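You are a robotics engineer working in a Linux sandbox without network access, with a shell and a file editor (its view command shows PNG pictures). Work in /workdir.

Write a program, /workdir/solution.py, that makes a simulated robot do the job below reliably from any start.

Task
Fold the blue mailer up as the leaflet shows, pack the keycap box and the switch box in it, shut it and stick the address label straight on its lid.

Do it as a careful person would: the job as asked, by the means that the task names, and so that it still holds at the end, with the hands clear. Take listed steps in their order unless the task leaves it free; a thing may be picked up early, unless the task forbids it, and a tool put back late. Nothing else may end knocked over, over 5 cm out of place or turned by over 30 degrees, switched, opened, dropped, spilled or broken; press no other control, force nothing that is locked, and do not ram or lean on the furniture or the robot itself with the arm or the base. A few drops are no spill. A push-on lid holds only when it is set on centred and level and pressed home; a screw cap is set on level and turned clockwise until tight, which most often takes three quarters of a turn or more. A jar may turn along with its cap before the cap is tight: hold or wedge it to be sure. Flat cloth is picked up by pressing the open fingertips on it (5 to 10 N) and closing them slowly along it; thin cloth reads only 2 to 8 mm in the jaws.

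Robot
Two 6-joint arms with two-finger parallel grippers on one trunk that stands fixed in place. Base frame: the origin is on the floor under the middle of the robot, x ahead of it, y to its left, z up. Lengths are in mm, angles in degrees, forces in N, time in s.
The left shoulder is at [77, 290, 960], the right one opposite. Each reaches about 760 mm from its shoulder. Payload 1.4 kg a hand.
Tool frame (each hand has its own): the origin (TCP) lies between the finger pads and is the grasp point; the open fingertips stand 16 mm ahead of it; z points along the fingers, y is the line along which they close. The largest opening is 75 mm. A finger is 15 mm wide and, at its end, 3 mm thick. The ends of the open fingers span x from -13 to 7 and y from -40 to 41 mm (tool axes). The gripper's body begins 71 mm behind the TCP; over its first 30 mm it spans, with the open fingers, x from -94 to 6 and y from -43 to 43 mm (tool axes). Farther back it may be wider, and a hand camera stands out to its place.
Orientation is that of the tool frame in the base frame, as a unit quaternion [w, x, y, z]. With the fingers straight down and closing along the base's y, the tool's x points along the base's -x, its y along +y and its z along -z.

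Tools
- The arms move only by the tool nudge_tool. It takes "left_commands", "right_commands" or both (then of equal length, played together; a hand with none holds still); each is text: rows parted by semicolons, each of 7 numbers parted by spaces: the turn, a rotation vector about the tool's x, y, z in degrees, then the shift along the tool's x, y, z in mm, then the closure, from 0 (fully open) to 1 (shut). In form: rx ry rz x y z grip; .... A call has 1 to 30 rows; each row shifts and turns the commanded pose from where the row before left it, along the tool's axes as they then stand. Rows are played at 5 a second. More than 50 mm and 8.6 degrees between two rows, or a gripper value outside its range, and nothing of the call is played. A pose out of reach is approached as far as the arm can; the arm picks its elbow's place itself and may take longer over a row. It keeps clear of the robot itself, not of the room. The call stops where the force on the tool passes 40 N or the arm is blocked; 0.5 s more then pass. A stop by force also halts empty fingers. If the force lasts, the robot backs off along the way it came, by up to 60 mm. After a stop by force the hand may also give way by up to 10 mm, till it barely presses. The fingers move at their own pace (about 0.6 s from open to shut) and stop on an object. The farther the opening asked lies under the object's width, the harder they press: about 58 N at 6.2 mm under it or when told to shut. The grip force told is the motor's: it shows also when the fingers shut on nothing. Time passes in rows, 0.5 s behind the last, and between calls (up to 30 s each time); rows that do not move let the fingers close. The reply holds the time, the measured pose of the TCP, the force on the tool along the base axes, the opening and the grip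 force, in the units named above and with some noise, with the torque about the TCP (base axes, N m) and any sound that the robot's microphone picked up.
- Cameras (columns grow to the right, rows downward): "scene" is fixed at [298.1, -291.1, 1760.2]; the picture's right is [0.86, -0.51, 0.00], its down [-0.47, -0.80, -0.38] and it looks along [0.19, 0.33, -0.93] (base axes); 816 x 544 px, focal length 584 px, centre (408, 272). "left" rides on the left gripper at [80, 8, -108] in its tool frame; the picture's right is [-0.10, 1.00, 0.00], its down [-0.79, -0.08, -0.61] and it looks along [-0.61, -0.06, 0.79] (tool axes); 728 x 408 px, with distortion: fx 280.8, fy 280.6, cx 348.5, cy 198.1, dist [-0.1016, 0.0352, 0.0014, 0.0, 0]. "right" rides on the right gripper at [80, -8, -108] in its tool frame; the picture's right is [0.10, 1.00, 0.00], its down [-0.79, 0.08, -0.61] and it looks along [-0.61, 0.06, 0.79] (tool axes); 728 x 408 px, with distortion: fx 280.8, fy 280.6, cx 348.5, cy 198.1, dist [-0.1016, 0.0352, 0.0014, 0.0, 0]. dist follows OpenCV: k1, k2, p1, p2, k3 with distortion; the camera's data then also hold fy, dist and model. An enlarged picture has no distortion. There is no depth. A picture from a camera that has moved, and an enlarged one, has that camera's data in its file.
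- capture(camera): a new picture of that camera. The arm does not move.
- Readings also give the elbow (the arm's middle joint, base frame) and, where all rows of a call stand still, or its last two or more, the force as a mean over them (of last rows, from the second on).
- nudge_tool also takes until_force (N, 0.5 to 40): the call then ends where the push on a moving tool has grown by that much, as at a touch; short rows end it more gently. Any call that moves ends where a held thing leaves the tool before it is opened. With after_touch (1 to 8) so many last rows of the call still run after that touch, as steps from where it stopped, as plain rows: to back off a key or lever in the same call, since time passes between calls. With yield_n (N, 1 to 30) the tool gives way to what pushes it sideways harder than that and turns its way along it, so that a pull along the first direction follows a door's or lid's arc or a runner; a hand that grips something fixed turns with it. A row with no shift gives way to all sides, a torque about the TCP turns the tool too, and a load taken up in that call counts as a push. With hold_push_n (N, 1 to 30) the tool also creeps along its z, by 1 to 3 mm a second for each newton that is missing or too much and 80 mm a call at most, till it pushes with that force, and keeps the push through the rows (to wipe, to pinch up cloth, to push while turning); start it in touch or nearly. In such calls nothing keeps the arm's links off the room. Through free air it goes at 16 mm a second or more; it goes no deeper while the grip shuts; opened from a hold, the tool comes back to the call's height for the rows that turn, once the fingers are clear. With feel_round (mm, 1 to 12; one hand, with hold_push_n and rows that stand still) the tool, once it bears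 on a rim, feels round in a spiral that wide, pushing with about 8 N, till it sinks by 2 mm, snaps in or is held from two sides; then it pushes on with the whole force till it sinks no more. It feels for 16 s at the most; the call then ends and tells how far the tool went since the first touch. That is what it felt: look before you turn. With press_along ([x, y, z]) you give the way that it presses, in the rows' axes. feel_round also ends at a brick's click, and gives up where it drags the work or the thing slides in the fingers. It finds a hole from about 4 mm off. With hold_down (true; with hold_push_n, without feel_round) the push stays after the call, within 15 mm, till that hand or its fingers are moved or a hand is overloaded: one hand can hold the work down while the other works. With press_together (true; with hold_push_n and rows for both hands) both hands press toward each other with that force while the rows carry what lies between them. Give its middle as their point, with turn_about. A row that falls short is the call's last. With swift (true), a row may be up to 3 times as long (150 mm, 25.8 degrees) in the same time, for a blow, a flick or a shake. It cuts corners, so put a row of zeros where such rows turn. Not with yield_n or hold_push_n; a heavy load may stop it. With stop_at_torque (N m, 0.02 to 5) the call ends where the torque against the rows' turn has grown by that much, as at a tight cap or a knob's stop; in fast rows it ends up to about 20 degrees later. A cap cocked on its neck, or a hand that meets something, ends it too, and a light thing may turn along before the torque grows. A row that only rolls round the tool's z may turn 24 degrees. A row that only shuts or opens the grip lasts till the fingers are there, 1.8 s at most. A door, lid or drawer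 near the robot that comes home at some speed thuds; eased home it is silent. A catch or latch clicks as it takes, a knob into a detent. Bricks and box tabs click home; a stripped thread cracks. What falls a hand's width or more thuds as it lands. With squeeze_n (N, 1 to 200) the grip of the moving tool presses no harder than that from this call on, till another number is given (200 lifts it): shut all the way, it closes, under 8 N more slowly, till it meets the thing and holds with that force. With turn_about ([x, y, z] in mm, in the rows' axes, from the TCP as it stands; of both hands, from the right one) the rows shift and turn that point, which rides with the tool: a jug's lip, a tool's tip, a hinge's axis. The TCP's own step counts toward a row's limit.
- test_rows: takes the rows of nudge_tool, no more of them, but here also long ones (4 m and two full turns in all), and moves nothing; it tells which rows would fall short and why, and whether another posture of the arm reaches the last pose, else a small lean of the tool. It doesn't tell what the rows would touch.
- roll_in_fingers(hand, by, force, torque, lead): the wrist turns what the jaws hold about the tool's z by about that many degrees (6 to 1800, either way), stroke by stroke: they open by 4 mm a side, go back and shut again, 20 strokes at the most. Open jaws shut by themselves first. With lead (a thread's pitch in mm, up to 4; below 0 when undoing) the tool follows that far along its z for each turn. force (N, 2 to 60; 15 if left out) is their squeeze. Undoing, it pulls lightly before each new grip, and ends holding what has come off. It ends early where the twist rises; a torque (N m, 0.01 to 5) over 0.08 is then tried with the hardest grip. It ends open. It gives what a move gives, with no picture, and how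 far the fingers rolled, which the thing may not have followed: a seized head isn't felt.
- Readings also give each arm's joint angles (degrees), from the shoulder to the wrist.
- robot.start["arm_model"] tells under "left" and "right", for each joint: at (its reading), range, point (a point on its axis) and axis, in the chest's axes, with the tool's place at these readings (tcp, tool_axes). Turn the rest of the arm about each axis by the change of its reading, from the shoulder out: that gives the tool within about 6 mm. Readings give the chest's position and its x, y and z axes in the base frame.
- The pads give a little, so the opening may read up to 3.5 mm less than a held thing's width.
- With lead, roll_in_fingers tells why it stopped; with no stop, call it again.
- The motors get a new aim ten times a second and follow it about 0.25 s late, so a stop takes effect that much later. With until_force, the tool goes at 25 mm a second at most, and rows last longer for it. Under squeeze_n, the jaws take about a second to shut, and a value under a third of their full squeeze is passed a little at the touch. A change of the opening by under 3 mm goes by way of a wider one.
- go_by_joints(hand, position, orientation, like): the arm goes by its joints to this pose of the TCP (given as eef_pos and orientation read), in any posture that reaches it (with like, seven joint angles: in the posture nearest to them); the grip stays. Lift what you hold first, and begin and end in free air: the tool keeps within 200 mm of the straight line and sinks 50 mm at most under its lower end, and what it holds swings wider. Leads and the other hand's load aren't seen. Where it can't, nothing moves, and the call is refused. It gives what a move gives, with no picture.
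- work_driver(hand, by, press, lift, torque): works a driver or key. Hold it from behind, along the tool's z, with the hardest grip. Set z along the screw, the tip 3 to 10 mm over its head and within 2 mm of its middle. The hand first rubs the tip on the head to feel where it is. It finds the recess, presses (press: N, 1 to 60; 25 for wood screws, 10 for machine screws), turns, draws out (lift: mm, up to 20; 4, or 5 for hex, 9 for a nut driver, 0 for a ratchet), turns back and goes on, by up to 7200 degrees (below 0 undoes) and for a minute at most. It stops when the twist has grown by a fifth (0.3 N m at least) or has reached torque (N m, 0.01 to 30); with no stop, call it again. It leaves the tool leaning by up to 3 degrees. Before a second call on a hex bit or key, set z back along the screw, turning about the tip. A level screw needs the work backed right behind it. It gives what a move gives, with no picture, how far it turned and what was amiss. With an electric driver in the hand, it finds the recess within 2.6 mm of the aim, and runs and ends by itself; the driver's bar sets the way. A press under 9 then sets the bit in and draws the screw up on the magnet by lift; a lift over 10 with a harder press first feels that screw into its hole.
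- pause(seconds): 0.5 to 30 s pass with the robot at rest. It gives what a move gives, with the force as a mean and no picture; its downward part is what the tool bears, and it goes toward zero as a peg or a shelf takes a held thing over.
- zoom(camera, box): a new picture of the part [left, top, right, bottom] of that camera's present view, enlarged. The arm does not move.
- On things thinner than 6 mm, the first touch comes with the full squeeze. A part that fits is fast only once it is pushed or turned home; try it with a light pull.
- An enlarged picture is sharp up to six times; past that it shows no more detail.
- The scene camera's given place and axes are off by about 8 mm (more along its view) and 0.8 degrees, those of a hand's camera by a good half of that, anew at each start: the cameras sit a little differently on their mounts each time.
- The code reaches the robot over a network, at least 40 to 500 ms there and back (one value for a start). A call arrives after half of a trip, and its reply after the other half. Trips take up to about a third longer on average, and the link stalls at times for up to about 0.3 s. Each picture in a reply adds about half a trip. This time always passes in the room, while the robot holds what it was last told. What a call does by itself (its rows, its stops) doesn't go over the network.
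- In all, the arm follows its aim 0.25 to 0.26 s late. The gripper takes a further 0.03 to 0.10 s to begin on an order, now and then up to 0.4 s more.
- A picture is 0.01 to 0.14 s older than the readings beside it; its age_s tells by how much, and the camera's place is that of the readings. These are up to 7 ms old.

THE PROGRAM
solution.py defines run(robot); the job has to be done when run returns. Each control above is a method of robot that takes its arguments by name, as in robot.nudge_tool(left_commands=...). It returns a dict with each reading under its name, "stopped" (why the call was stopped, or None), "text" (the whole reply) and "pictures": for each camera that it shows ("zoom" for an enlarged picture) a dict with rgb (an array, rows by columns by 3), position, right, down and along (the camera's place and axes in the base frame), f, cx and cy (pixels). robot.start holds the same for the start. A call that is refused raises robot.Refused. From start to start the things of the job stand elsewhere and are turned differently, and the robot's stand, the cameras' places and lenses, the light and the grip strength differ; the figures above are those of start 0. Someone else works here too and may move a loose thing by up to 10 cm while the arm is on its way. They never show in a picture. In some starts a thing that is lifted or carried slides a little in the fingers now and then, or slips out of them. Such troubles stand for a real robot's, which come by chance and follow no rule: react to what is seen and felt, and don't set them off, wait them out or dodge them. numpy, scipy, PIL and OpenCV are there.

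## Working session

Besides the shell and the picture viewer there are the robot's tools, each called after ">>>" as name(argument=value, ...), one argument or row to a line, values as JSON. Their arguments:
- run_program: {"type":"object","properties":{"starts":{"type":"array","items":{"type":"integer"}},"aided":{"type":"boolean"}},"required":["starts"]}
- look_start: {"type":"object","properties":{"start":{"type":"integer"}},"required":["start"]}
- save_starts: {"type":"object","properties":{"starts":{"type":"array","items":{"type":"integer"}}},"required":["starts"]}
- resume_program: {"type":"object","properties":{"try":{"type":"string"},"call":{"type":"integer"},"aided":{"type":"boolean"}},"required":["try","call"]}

Start 0 reads:
t: 0.0
left_eef_pos: [308.5, 130.6, 956.5]
left_orientation: [0.005, 0.0, 1.0, -0.011]
left_wrist_force: [0.6, 0.8, 0.4]
left_wrist_torque: [-0.01, 0.02, 0.02]
left_grip_width: 74.9
left_grip_force: 0.0
left_joint angles: [29.7, 13.5, 0.0, 94.7, 70.6, 89.1, 29.6]
left_elbow: [133.3, 258.1, 1217.7]
right_eef_pos: [272.5, -453.2, 1014.5]
right_orientation: [0.003, 0.003, 1.0, -0.008]
right_wrist_force: [0.5, -0.5, 0.4]
right_wrist_torque: [0.01, 0.02, -0.01]
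right_grip_width: 74.9
right_grip_force: 0.1
right_joint angles: [-30.6, 5.5, 0.0, 90.9, 82.9, 90.6, -30.3]
right_elbow: [100.6, -323.2, 1225.0]
chest position: [0.1, 0.0, 960.1]
chest axes: [[1.0, 0.0004, 0.0], [-0.0004, 1.0, 0.0], [0.0, 0.0, 1.0]]
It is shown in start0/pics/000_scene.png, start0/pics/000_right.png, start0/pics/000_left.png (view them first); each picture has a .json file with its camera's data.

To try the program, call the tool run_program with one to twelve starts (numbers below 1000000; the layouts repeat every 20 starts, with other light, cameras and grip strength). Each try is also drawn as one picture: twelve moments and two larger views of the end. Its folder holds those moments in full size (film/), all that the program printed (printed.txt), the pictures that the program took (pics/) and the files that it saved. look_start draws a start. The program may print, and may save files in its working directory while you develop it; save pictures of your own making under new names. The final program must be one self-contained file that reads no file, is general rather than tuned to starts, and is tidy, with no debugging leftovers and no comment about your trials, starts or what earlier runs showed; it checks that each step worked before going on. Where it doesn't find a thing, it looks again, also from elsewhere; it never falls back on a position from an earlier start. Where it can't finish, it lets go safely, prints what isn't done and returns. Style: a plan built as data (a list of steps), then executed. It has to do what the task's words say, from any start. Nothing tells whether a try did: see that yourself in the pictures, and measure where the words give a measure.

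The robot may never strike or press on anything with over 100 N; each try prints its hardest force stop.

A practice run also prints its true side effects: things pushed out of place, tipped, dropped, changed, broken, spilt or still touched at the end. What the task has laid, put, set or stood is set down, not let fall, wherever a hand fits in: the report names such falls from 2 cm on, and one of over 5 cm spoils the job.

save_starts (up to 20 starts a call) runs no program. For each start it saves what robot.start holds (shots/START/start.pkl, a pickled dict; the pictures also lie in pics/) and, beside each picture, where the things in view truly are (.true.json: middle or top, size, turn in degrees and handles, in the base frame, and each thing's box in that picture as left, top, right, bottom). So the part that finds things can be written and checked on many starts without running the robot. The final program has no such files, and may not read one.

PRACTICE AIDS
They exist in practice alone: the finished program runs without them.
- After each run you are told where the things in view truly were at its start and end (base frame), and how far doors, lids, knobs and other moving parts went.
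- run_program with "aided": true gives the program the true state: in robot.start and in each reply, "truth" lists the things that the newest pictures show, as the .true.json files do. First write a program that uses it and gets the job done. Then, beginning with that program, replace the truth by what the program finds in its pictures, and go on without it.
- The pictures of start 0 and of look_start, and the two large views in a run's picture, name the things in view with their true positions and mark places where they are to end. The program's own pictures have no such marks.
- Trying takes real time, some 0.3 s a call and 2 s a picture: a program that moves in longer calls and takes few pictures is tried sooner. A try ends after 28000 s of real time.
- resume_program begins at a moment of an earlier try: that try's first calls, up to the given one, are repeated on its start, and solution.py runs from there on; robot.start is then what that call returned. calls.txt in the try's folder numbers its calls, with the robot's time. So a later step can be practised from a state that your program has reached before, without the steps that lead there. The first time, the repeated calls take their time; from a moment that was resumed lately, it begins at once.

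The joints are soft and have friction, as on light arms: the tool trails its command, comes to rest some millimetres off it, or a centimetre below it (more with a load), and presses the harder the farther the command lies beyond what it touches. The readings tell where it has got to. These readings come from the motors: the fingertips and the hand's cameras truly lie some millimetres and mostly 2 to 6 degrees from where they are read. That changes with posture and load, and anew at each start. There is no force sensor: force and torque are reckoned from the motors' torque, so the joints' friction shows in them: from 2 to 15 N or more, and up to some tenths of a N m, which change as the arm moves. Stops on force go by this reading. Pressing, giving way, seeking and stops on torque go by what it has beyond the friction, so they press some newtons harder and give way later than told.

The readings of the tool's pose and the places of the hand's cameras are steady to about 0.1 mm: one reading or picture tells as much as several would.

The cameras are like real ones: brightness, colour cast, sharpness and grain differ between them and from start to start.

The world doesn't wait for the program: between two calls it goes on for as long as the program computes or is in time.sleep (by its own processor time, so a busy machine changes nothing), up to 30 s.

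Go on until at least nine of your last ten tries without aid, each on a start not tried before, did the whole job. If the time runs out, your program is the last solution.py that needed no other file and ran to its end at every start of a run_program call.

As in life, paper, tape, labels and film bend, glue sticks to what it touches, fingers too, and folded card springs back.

```bash
cd /workdir; ls -laR . | head -60; cat start0/pics/*.json; nproc; free -g; python3 -c "import cv2, scipy, numpy; print(cv2.__version__, scipy.__version__, numpy.__version__)"
```

```text
.:
total 16
drwxr-xr-x  4 agent agent 4096 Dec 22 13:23 .
drwxr-xr-x 22 root  root  4096 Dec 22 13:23 ..
drwxr-xr-x  2 agent agent 4096 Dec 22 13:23 pics
drwxr-xr-x  3 agent agent 4096 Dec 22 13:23 start0

./pics:
total 8
drwxr-xr-x 2 agent agent 4096 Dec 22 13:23 .
drwxr-xr-x 4 agent agent 4096 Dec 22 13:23 ..

./start0:
total 12
drwxr-xr-x 3 agent agent 4096 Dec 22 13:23 .
drwxr-xr-x 4 agent agent 4096 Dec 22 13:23 ..
drwxr-xr-x 2 agent agent 4096 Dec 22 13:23 pics

./start0/pics:
total 1408
drwxr-xr-x 2 agent agent   4096 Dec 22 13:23 .
drwxr-xr-x 3 agent agent   4096 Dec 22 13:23 ..
-rw-r--r-- 1 agent agent    273 Jan  1  1970 000_left.json
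-rw-r--r-- 1 agent agent 372163 Jan  1  1970 000_left.png
-rw-r--r-- 1 agent agent    271 Jan  1  1970 000_right.json
-rw-r--r-- 1 agent agent 388132 Jan  1  1970 000_right.png
-rw-r--r-- 1 agent agent    195 Jan  1  1970 000_scene.json
-rw-r--r-- 1 agent agent 657861 Jan  1  1970 000_scene.png
{"position": [227.7, 141.3, 1063.5], "right": [0.0964, 0.9951, -0.0223], "down": [0.7801, -0.0617, 0.6226], "along": [0.6182, -0.0774, -0.7822], "f": 280.8, "cx": 348.5, "cy": 198.1, "fy": 280.6, "dist": [-0.1016, 0.0352, 0.0014, 0.0, 0], "model": "radial", "age_s": 0.106}{"position": [191.8, -458.2, 1121.8], "right": [-0.094, 0.9955, -0.016], "down": [0.7836, 0.0839, 0.6155], "along": [0.6141, 0.0454, -0.7879], "f": 280.8, "cx": 348.5, "cy": 198.1, "fy": 280.6, "dist": [-0.1016, 0.0352, 0.0014, 0.0, 0], "model": "radial", "age_s": 0.125}{"position": [298.1, -291.1, 1760.2], "right": [0.8609, -0.5088, 0.0], "down": [-0.4712, -0.7971, -0.3776], "along": [0.1921, 0.325, -0.926], "f": 583.6, "cx": 408.0, "cy": 272.0, "age_s": 0.124}2
               total        used        free      shared  buff/cache   available
Mem:               3           0           3           0           0           3
Swap:              0           0           0
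4.12.0 1.16.1 2.3.5
```

View /workdir/start0/pics/000_scene.png

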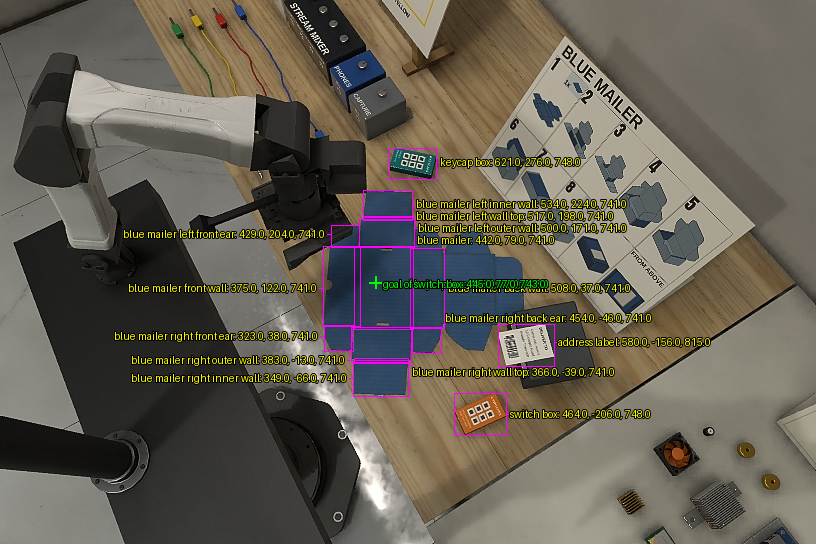

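View /workdir/start0/pics/000_right.png

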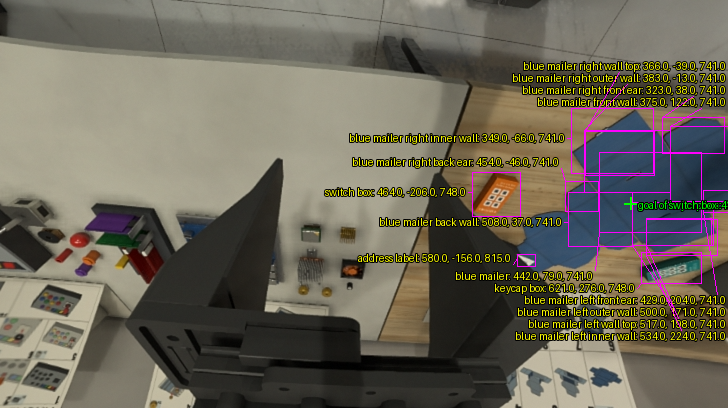

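View /workdir/start0/pics/000_left.png

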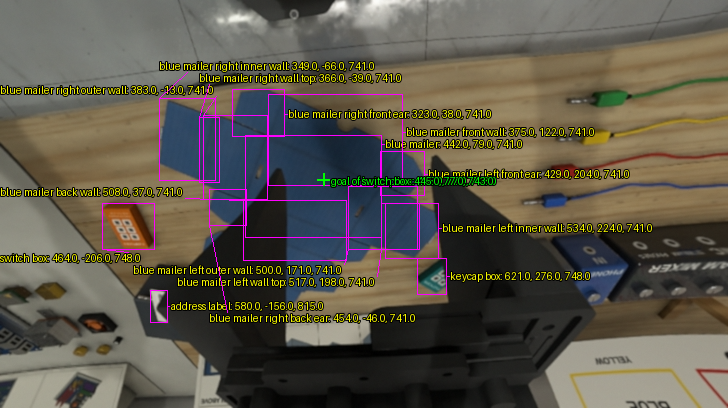

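>>> save_starts(
  starts=[0,1,2,3,4,5,6,7,8,9,10,11,12,13,14,15,16,17,18,19],
)

```text
shots/0: start.pkl, pics/000_scene.true.json, pics/000_right.true.json, pics/000_left.true.json
shots/1: start.pkl, pics/000_scene.true.json, pics/000_right.true.json, pics/000_left.true.json
shots/2: start.pkl, pics/000_scene.true.json, pics/000_right.true.json, pics/000_left.true.json
shots/3: start.pkl, pics/000_scene.true.json, pics/000_right.true.json, pics/000_left.true.json
shots/4: start.pkl, pics/000_scene.true.json, pics/000_right.true.json, pics/000_left.true.json
shots/5: start.pkl, pics/000_scene.true.json, pics/000_right.true.json, pics/000_left.true.json
shots/6: start.pkl, pics/000_scene.true.json, pics/000_right.true.json, pics/000_left.true.json
shots/7: start.pkl, pics/000_scene.true.json, pics/000_right.true.json, pics/000_left.true.json
shots/8: start.pkl, pics/000_scene.true.json, pics/000_right.true.json, pics/000_left.true.json
shots/9: start.pkl, pics/000_scene.true.json, pics/000_right.true.json, pics/000_left.true.json
shots/10: start.pkl, pics/000_scene.true.json, pics/000_right.true.json, pics/000_left.true.json
shots/11: start.pkl, pics/000_scene.true.json, pics/000_right.true.json, pics/000_left.true.json
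shots/12: start.pkl, pics/000_scene.true.json, pics/000_right.true.json, pics/000_left.true.json
shots/13: start.pkl, pics/000_scene.true.json, pics/000_right.true.json, pics/000_left.true.json
shots/14: start.pkl, pics/000_scene.true.json, pics/000_right.true.json, pics/000_left.true.json
shots/15: start.pkl, pics/000_scene.true.json, pics/000_right.true.json, pics/000_left.true.json
shots/16: start.pkl, pics/000_scene.true.json, pics/000_right.true.json, pics/000_left.true.json
shots/17: start.pkl, pics/000_scene.true.json, pics/000_right.true.json, pics/000_left.true.json
shots/18: start.pkl, pics/000_scene.true.json, pics/000_right.true.json, pics/000_left.true.json
shots/19: start.pkl, pics/000_scene.true.json, pics/000_right.true.json, pics/000_left.true.json
```

```bash
cd /workdir; ls shots/0 shots/0/pics; python3 -c "
import json,pickle
for t in json.load(open('shots/0/pics/000_scene.true.json')): print(t)
" ; head -c 6000 shots/0/pics/000_scene.true.json; python3 -c "
import pickle
d=pickle.load(open('shots/0/start.pkl','rb'))
for k,v in d.items():
    if k!='pictures': print(k,v)
    else:
        for c,p in v.items(): print(c,{a:(b if a!='rgb' else b.shape) for a,b in p.items()})
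"
```

```text
shots/0:
pics
start.pkl

shots/0/pics:
000_left.json
000_left.png
000_left.true.json
000_right.json
000_right.png
000_right.true.json
000_scene.json
000_scene.png
000_scene.true.json
time_s
things
{"time_s": 0.0, "things": [{"name": "blue mailer", "centre": [442.0, 79.0, 741.0], "size": [160.0, 101.0, 3.0], "yaw": -122.0, "tilt": 0, "foot_top_z": [740.0, 743.0], "box": [354, 246, 413, 329]}, {"name": "keycap box", "centre": [621.0, 276.0, 748.0], "size": [46.0, 86.0, 17.0], "yaw": -135.0, "tilt": 0, "foot_top_z": [740.0, 757.0], "box": [389, 148, 436, 179]}, {"name": "blue mailer inside", "top": [445.0, 77.0, 743.0], "size": [116.0, 74.0], "yaw": -122.0}, {"name": "switch box", "centre": [464.0, -206.0, 748.0], "size": [42.0, 76.0, 17.0], "yaw": -98.0, "tilt": 0, "foot_top_z": [740.0, 757.0], "box": [454, 393, 506, 435]}, {"name": "address label", "centre": [580.0, -156.0, 815.0], "size": [56.0, 80.0, 0.0], "yaw": -110.0, "tilt": 0, "foot_top_z": [815.0, 816.0], "box": [498, 324, 554, 366]}, {"name": "blue mailer front wall", "centre": [375.0, 122.0, 741.0], "moves": "turns", "axis": [0.54, 0.84, 0.0], "pivot": [399.0, 106.0, 741.0], "now": 0.0, "shut_open": [90.0, 0.0], "box": [323, 246, 360, 326]}, {"name": "blue mailer right front ear", "centre": [323.0, 38.0, 741.0], "handles": [[317.0, 22.0, 741.0]], "moves": "turns", "axis": [-0.84, 0.54, 0.0], "pivot": [333.0, 57.0, 741.0], "now": -0.0, "shut_open": [90.0, 0.0], "box": [324, 325, 353, 351]}, {"name": "blue mailer left front ear", "centre": [429.0, 204.0, 741.0], "handles": [[441.0, 216.0, 741.0]], "moves": "turns", "axis": [0.84, -0.54, 0.0], "pivot": [416.0, 187.0, 741.0], "now": -0.0, "shut_open": [90.0, 0.0], "box": [331, 225, 359, 247]}, {"name": "blue mailer right outer wall", "centre": [383.0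, -13.0, 741.0], "moves": "turns", "axis": [-0.84, 0.54, 0.0], "pivot": [399.0, 12.0, 741.0], "now": -0.0, "shut_open": [90.0, 0.0], "box": [351, 327, 411, 360]}, {"name": "blue mailer left outer wall", "centre": [500.0, 171.0, 741.0], "moves": "turns", "axis": [0.84, -0.54, 0.0], "pivot": [485.0, 147.0, 741.0], "now": -0.0, "shut_open": [90.0, 0.0], "box": [359, 219, 414, 247]}, {"name": "blue mailer right wall top", "centre": [366.0, -39.0, 741.0], "moves": "turns", "axis": [-0.84, 0.54, 0.0], "pivot": [368.0, -36.0, 741.0], "now": -0.0, "shut_open": [90.0, 0.0], "box": [354, 358, 408, 363]}, {"name": "blue mailer left wall top", "centre": [517.0, 198.0, 741.0], "moves": "turns", "axis": [0.84, -0.54, 0.0], "pivot": [515.0, 195.0, 741.0], "now": -0.0, "shut_open": [90.0, 0.0], "box": [363, 216, 412, 220]}, {"name": "blue mailer right inner wall", "centre": [349.0, -66.0, 741.0], "handles": [[339.0, -83.0, 741.0]], "moves": "turns", "axis": [-0.84, 0.54, 0.0], "pivot": [364.0, -42.0, 741.0], "now": -0.0, "shut_open": [90.0, 0.0], "box": [353, 362, 408, 396]}, {"name": "blue mailer back wall", "centre": [508.0, 37.0, 741.0], "moves": "turns", "axis": [-0.54, -0.84, 0.0], "pivot": [484.0, 52.0, 741.0], "now": -0.0, "shut_open": [90.0, 0.0], "box": [410, 248, 444, 328]}, {"name": "blue mailer left inner wall", "centre": [534.0, 224.0, 741.0], "handles": [[545.0, 242.0, 741.0]], "moves": "turns", "axis": [0.84, -0.54, 0.0], "pivot": [519.0, 201.0, 741.0], "now": -0.0, "shut_open": [90.0, 0.0], "box": [363, 190, 412, 217]}, {"name": "blue mailer right back ear", "centre": [454.0, -46.0, 741.0], "handles": [[442.0, -58.0, 741.0]], "moves": "turns", "axis": [-0.84, 0.54, 0.0], "pivot": [468.0, -28.0, 741.0], "now": 0.0, "shut_open": [90.0, 0.0], "box": [412, 327, 441, 353]}]}stopped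 None
text t: 0.0
left_eef_pos: [308.5, 130.6, 956.5]
left_orientation: [0.005, 0.0, 1.0, -0.011]
left_wrist_force: [0.6, 0.8, 0.4]
left_wrist_torque: [-0.01, 0.02, 0.02]
left_grip_width: 74.9
left_grip_force: 0.0
left_joint angles: [29.7, 13.5, 0.0, 94.7, 70.6, 89.1, 29.6]
left_elbow: [133.3, 258.1, 1217.7]
right_eef_pos: [272.5, -453.2, 1014.5]
right_orientation: [0.003, 0.003, 1.0, -0.008]
right_wrist_force: [0.5, -0.5, 0.4]
right_wrist_torque: [0.01, 0.02, -0.01]
right_grip_width: 74.9
right_grip_force: 0.1
right_joint angles: [-30.6, 5.5, 0.0, 90.9, 82.9, 90.6, -30.3]
right_elbow: [100.6, -323.2, 1225.0]
chest position: [0.1, 0.0, 960.1]
chest axes: [[1.0, 0.0004, 0.0], [-0.0004, 1.0, 0.0], [0.0, 0.0, 1.0]]
t 0.0
left_eef_pos [308.5, 130.6, 956.5]
left_orientation [0.005, 0.0, 1.0, -0.011]
left_wrist_force [0.6, 0.8, 0.4]
left_wrist_torque [-0.01, 0.02, 0.02]
left_grip_width 74.9
left_grip_force 0.0
left_joint angles [29.7, 13.5, 0.0, 94.7, 70.6, 89.1, 29.6]
left_elbow [133.3, 258.1, 1217.7]
right_eef_pos [272.5, -453.2, 1014.5]
right_orientation [0.003, 0.003, 1.0, -0.008]
right_wrist_force [0.5, -0.5, 0.4]
right_wrist_torque [0.01, 0.02, -0.01]
right_grip_width 74.9
right_grip_force 0.1
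right_joint angles [-30.6, 5.5, 0.0, 90.9, 82.9, 90.6, -30.3]
right_elbow [100.6, -323.2, 1225.0]
chest position [0.1, 0.0, 960.1]
chest axes [[1.0, 0.0004, 0.0], [-0.0004, 1.0, 0.0], [0.0, 0.0, 1.0]]
scene {'position': array([ 298.1, -291.1, 1760.2]), 'right': array([ 0.8609, -0.5088,  0.    ]), 'down': array([-0.4712, -0.7971, -0.3776]), 'along': array([ 0.1921,  0.325 , -0.926 ]), 'f': 583.6, 'cx': 408.0, 'cy': 272.0, 'age_s': 0.124, 'rgb': (544, 816, 3)}
right {'position': array([ 191.8, -458.2, 1121.8]), 'right': array([-0.094 ,  0.9955, -0.016 ]), 'down': array([0.7836, 0.0839, 0.6155]), 'along': array([ 0.6141,  0.0454, -0.7879]), 'f': 280.8, 'cx': 348.5, 'cy': 198.1, 'fy': 280.6, 'dist': array([-0.1016,  0.0352,  0.0014,  0.    ,  0.    ]), 'model': 'radial', 'age_s': 0.125, 'rgb': (408, 728, 3)}
left {'position': array([ 227.7,  141.3, 1063.5]), 'right': array([ 0.0964,  0.9951, -0.0223]), 'down': array([ 0.7801, -0.0617,  0.6226]), 'along': array([ 0.6182, -0.0774, -0.7822]), 'f': 280.8, 'cx': 348.5, 'cy': 198.1, 'fy': 280.6, 'dist': array([-0.1016,  0.0352,  0.0014,  0.    ,  0.    ]), 'model': 'radial', 'age_s': 0.106, 'rgb': (408, 728, 3)}
arm_model {'left': {'at': [29.65, 13.5, 0.0, 94.72, 70.58, 89.14, 29.63], 'range': [[-148.0, 173.0], [-88.0, 118.0], [0.0, 0.0], [2.0, 175.0], [-88.0, 88.0], [2.0, 178.0], [-118.0, 118.0]], 'point': [[60.0, 300.0, -40.9], [77.4, 290.1, 0.0], [77.4, 290.1, 0.0], [130.9, 259.6, 256.7], [349.5, 135.2, 237.1], [385.1, 114.9, 164.0], [351.2, 133.6, 127.8]], 'axis': [[0.0, 0.0, -1.0], [0.4948, 0.869, 0.0], [0.0, 0.0, 0.0], [0.4948, 0.869, 0.0], [0.4948, 0.869, 0.0], [0.8688, -0.4946, 0.021], [-0.0108, 0.0234, 0.9997]], 'slides': [False, False, False, False, False, False, False], 'tcp': [308.6, 130.5, -3.6], 'tool_axes': [[-0.9999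, 0.0004, -0.0108], [0.0006, 0.9997, -0.0234], [0.0108, -0.0234, -0.9997]]}, 'right': {'at': [-30.55, 5.54, 0.0, 90.86, 82.9, 90.61, -30.26], 'range': [[-148.0, 173.0], [-88.0, 118.0], [0.0, 0.0], [2.0, 175.0], [-88.0, 88.0], [2.0, 178.0], [-118.0, 118.0]], 'point': [[60.0, -300.0, -40.9], [77.2, -310.1, 0.0], [77.2, -310.1, 0.0], [99.2, -323.1, 262.8], [314.6, -450.3, 295.1], [349.4, -470.8, 221.6], [315.6, -451.3, 185.8]], 'axis': [[0.0, 0.0, 1.0], [0.5083, 0.8612, 0.0], [0.0, 0.0, 0.0], [0.5083, 0.8612, 0.0], [0.5083, 0.8612, 0.0], [-0.8611, 0.5083, -0.0122], [0.0051, -0.0153, -0.9999]], 'slides': [False, False, False, False, False, False, False], 'tcp': [272.2, -453.1, 54.6], 'tool_axes': [[-1.0, 0.0051, -0.0052], [0.0051, 0.9999, -0.0153], [0.0051, -0.0153, -0.9999]]}}
```

```bash
cd /workdir; mkdir -p tmp; python3 -c "
from PIL import Image
for k in range(0,20,4):
    W=Image.new('RGB',(1632,1088))
    for i in range(4):
        W.paste(Image.open(f'shots/{k+i}/pics/000_scene.png'),(816*(i%2),544*(i//2)))
    W.save(f'tmp/m{k//4}.png')
"
```

```text
(no output)
```

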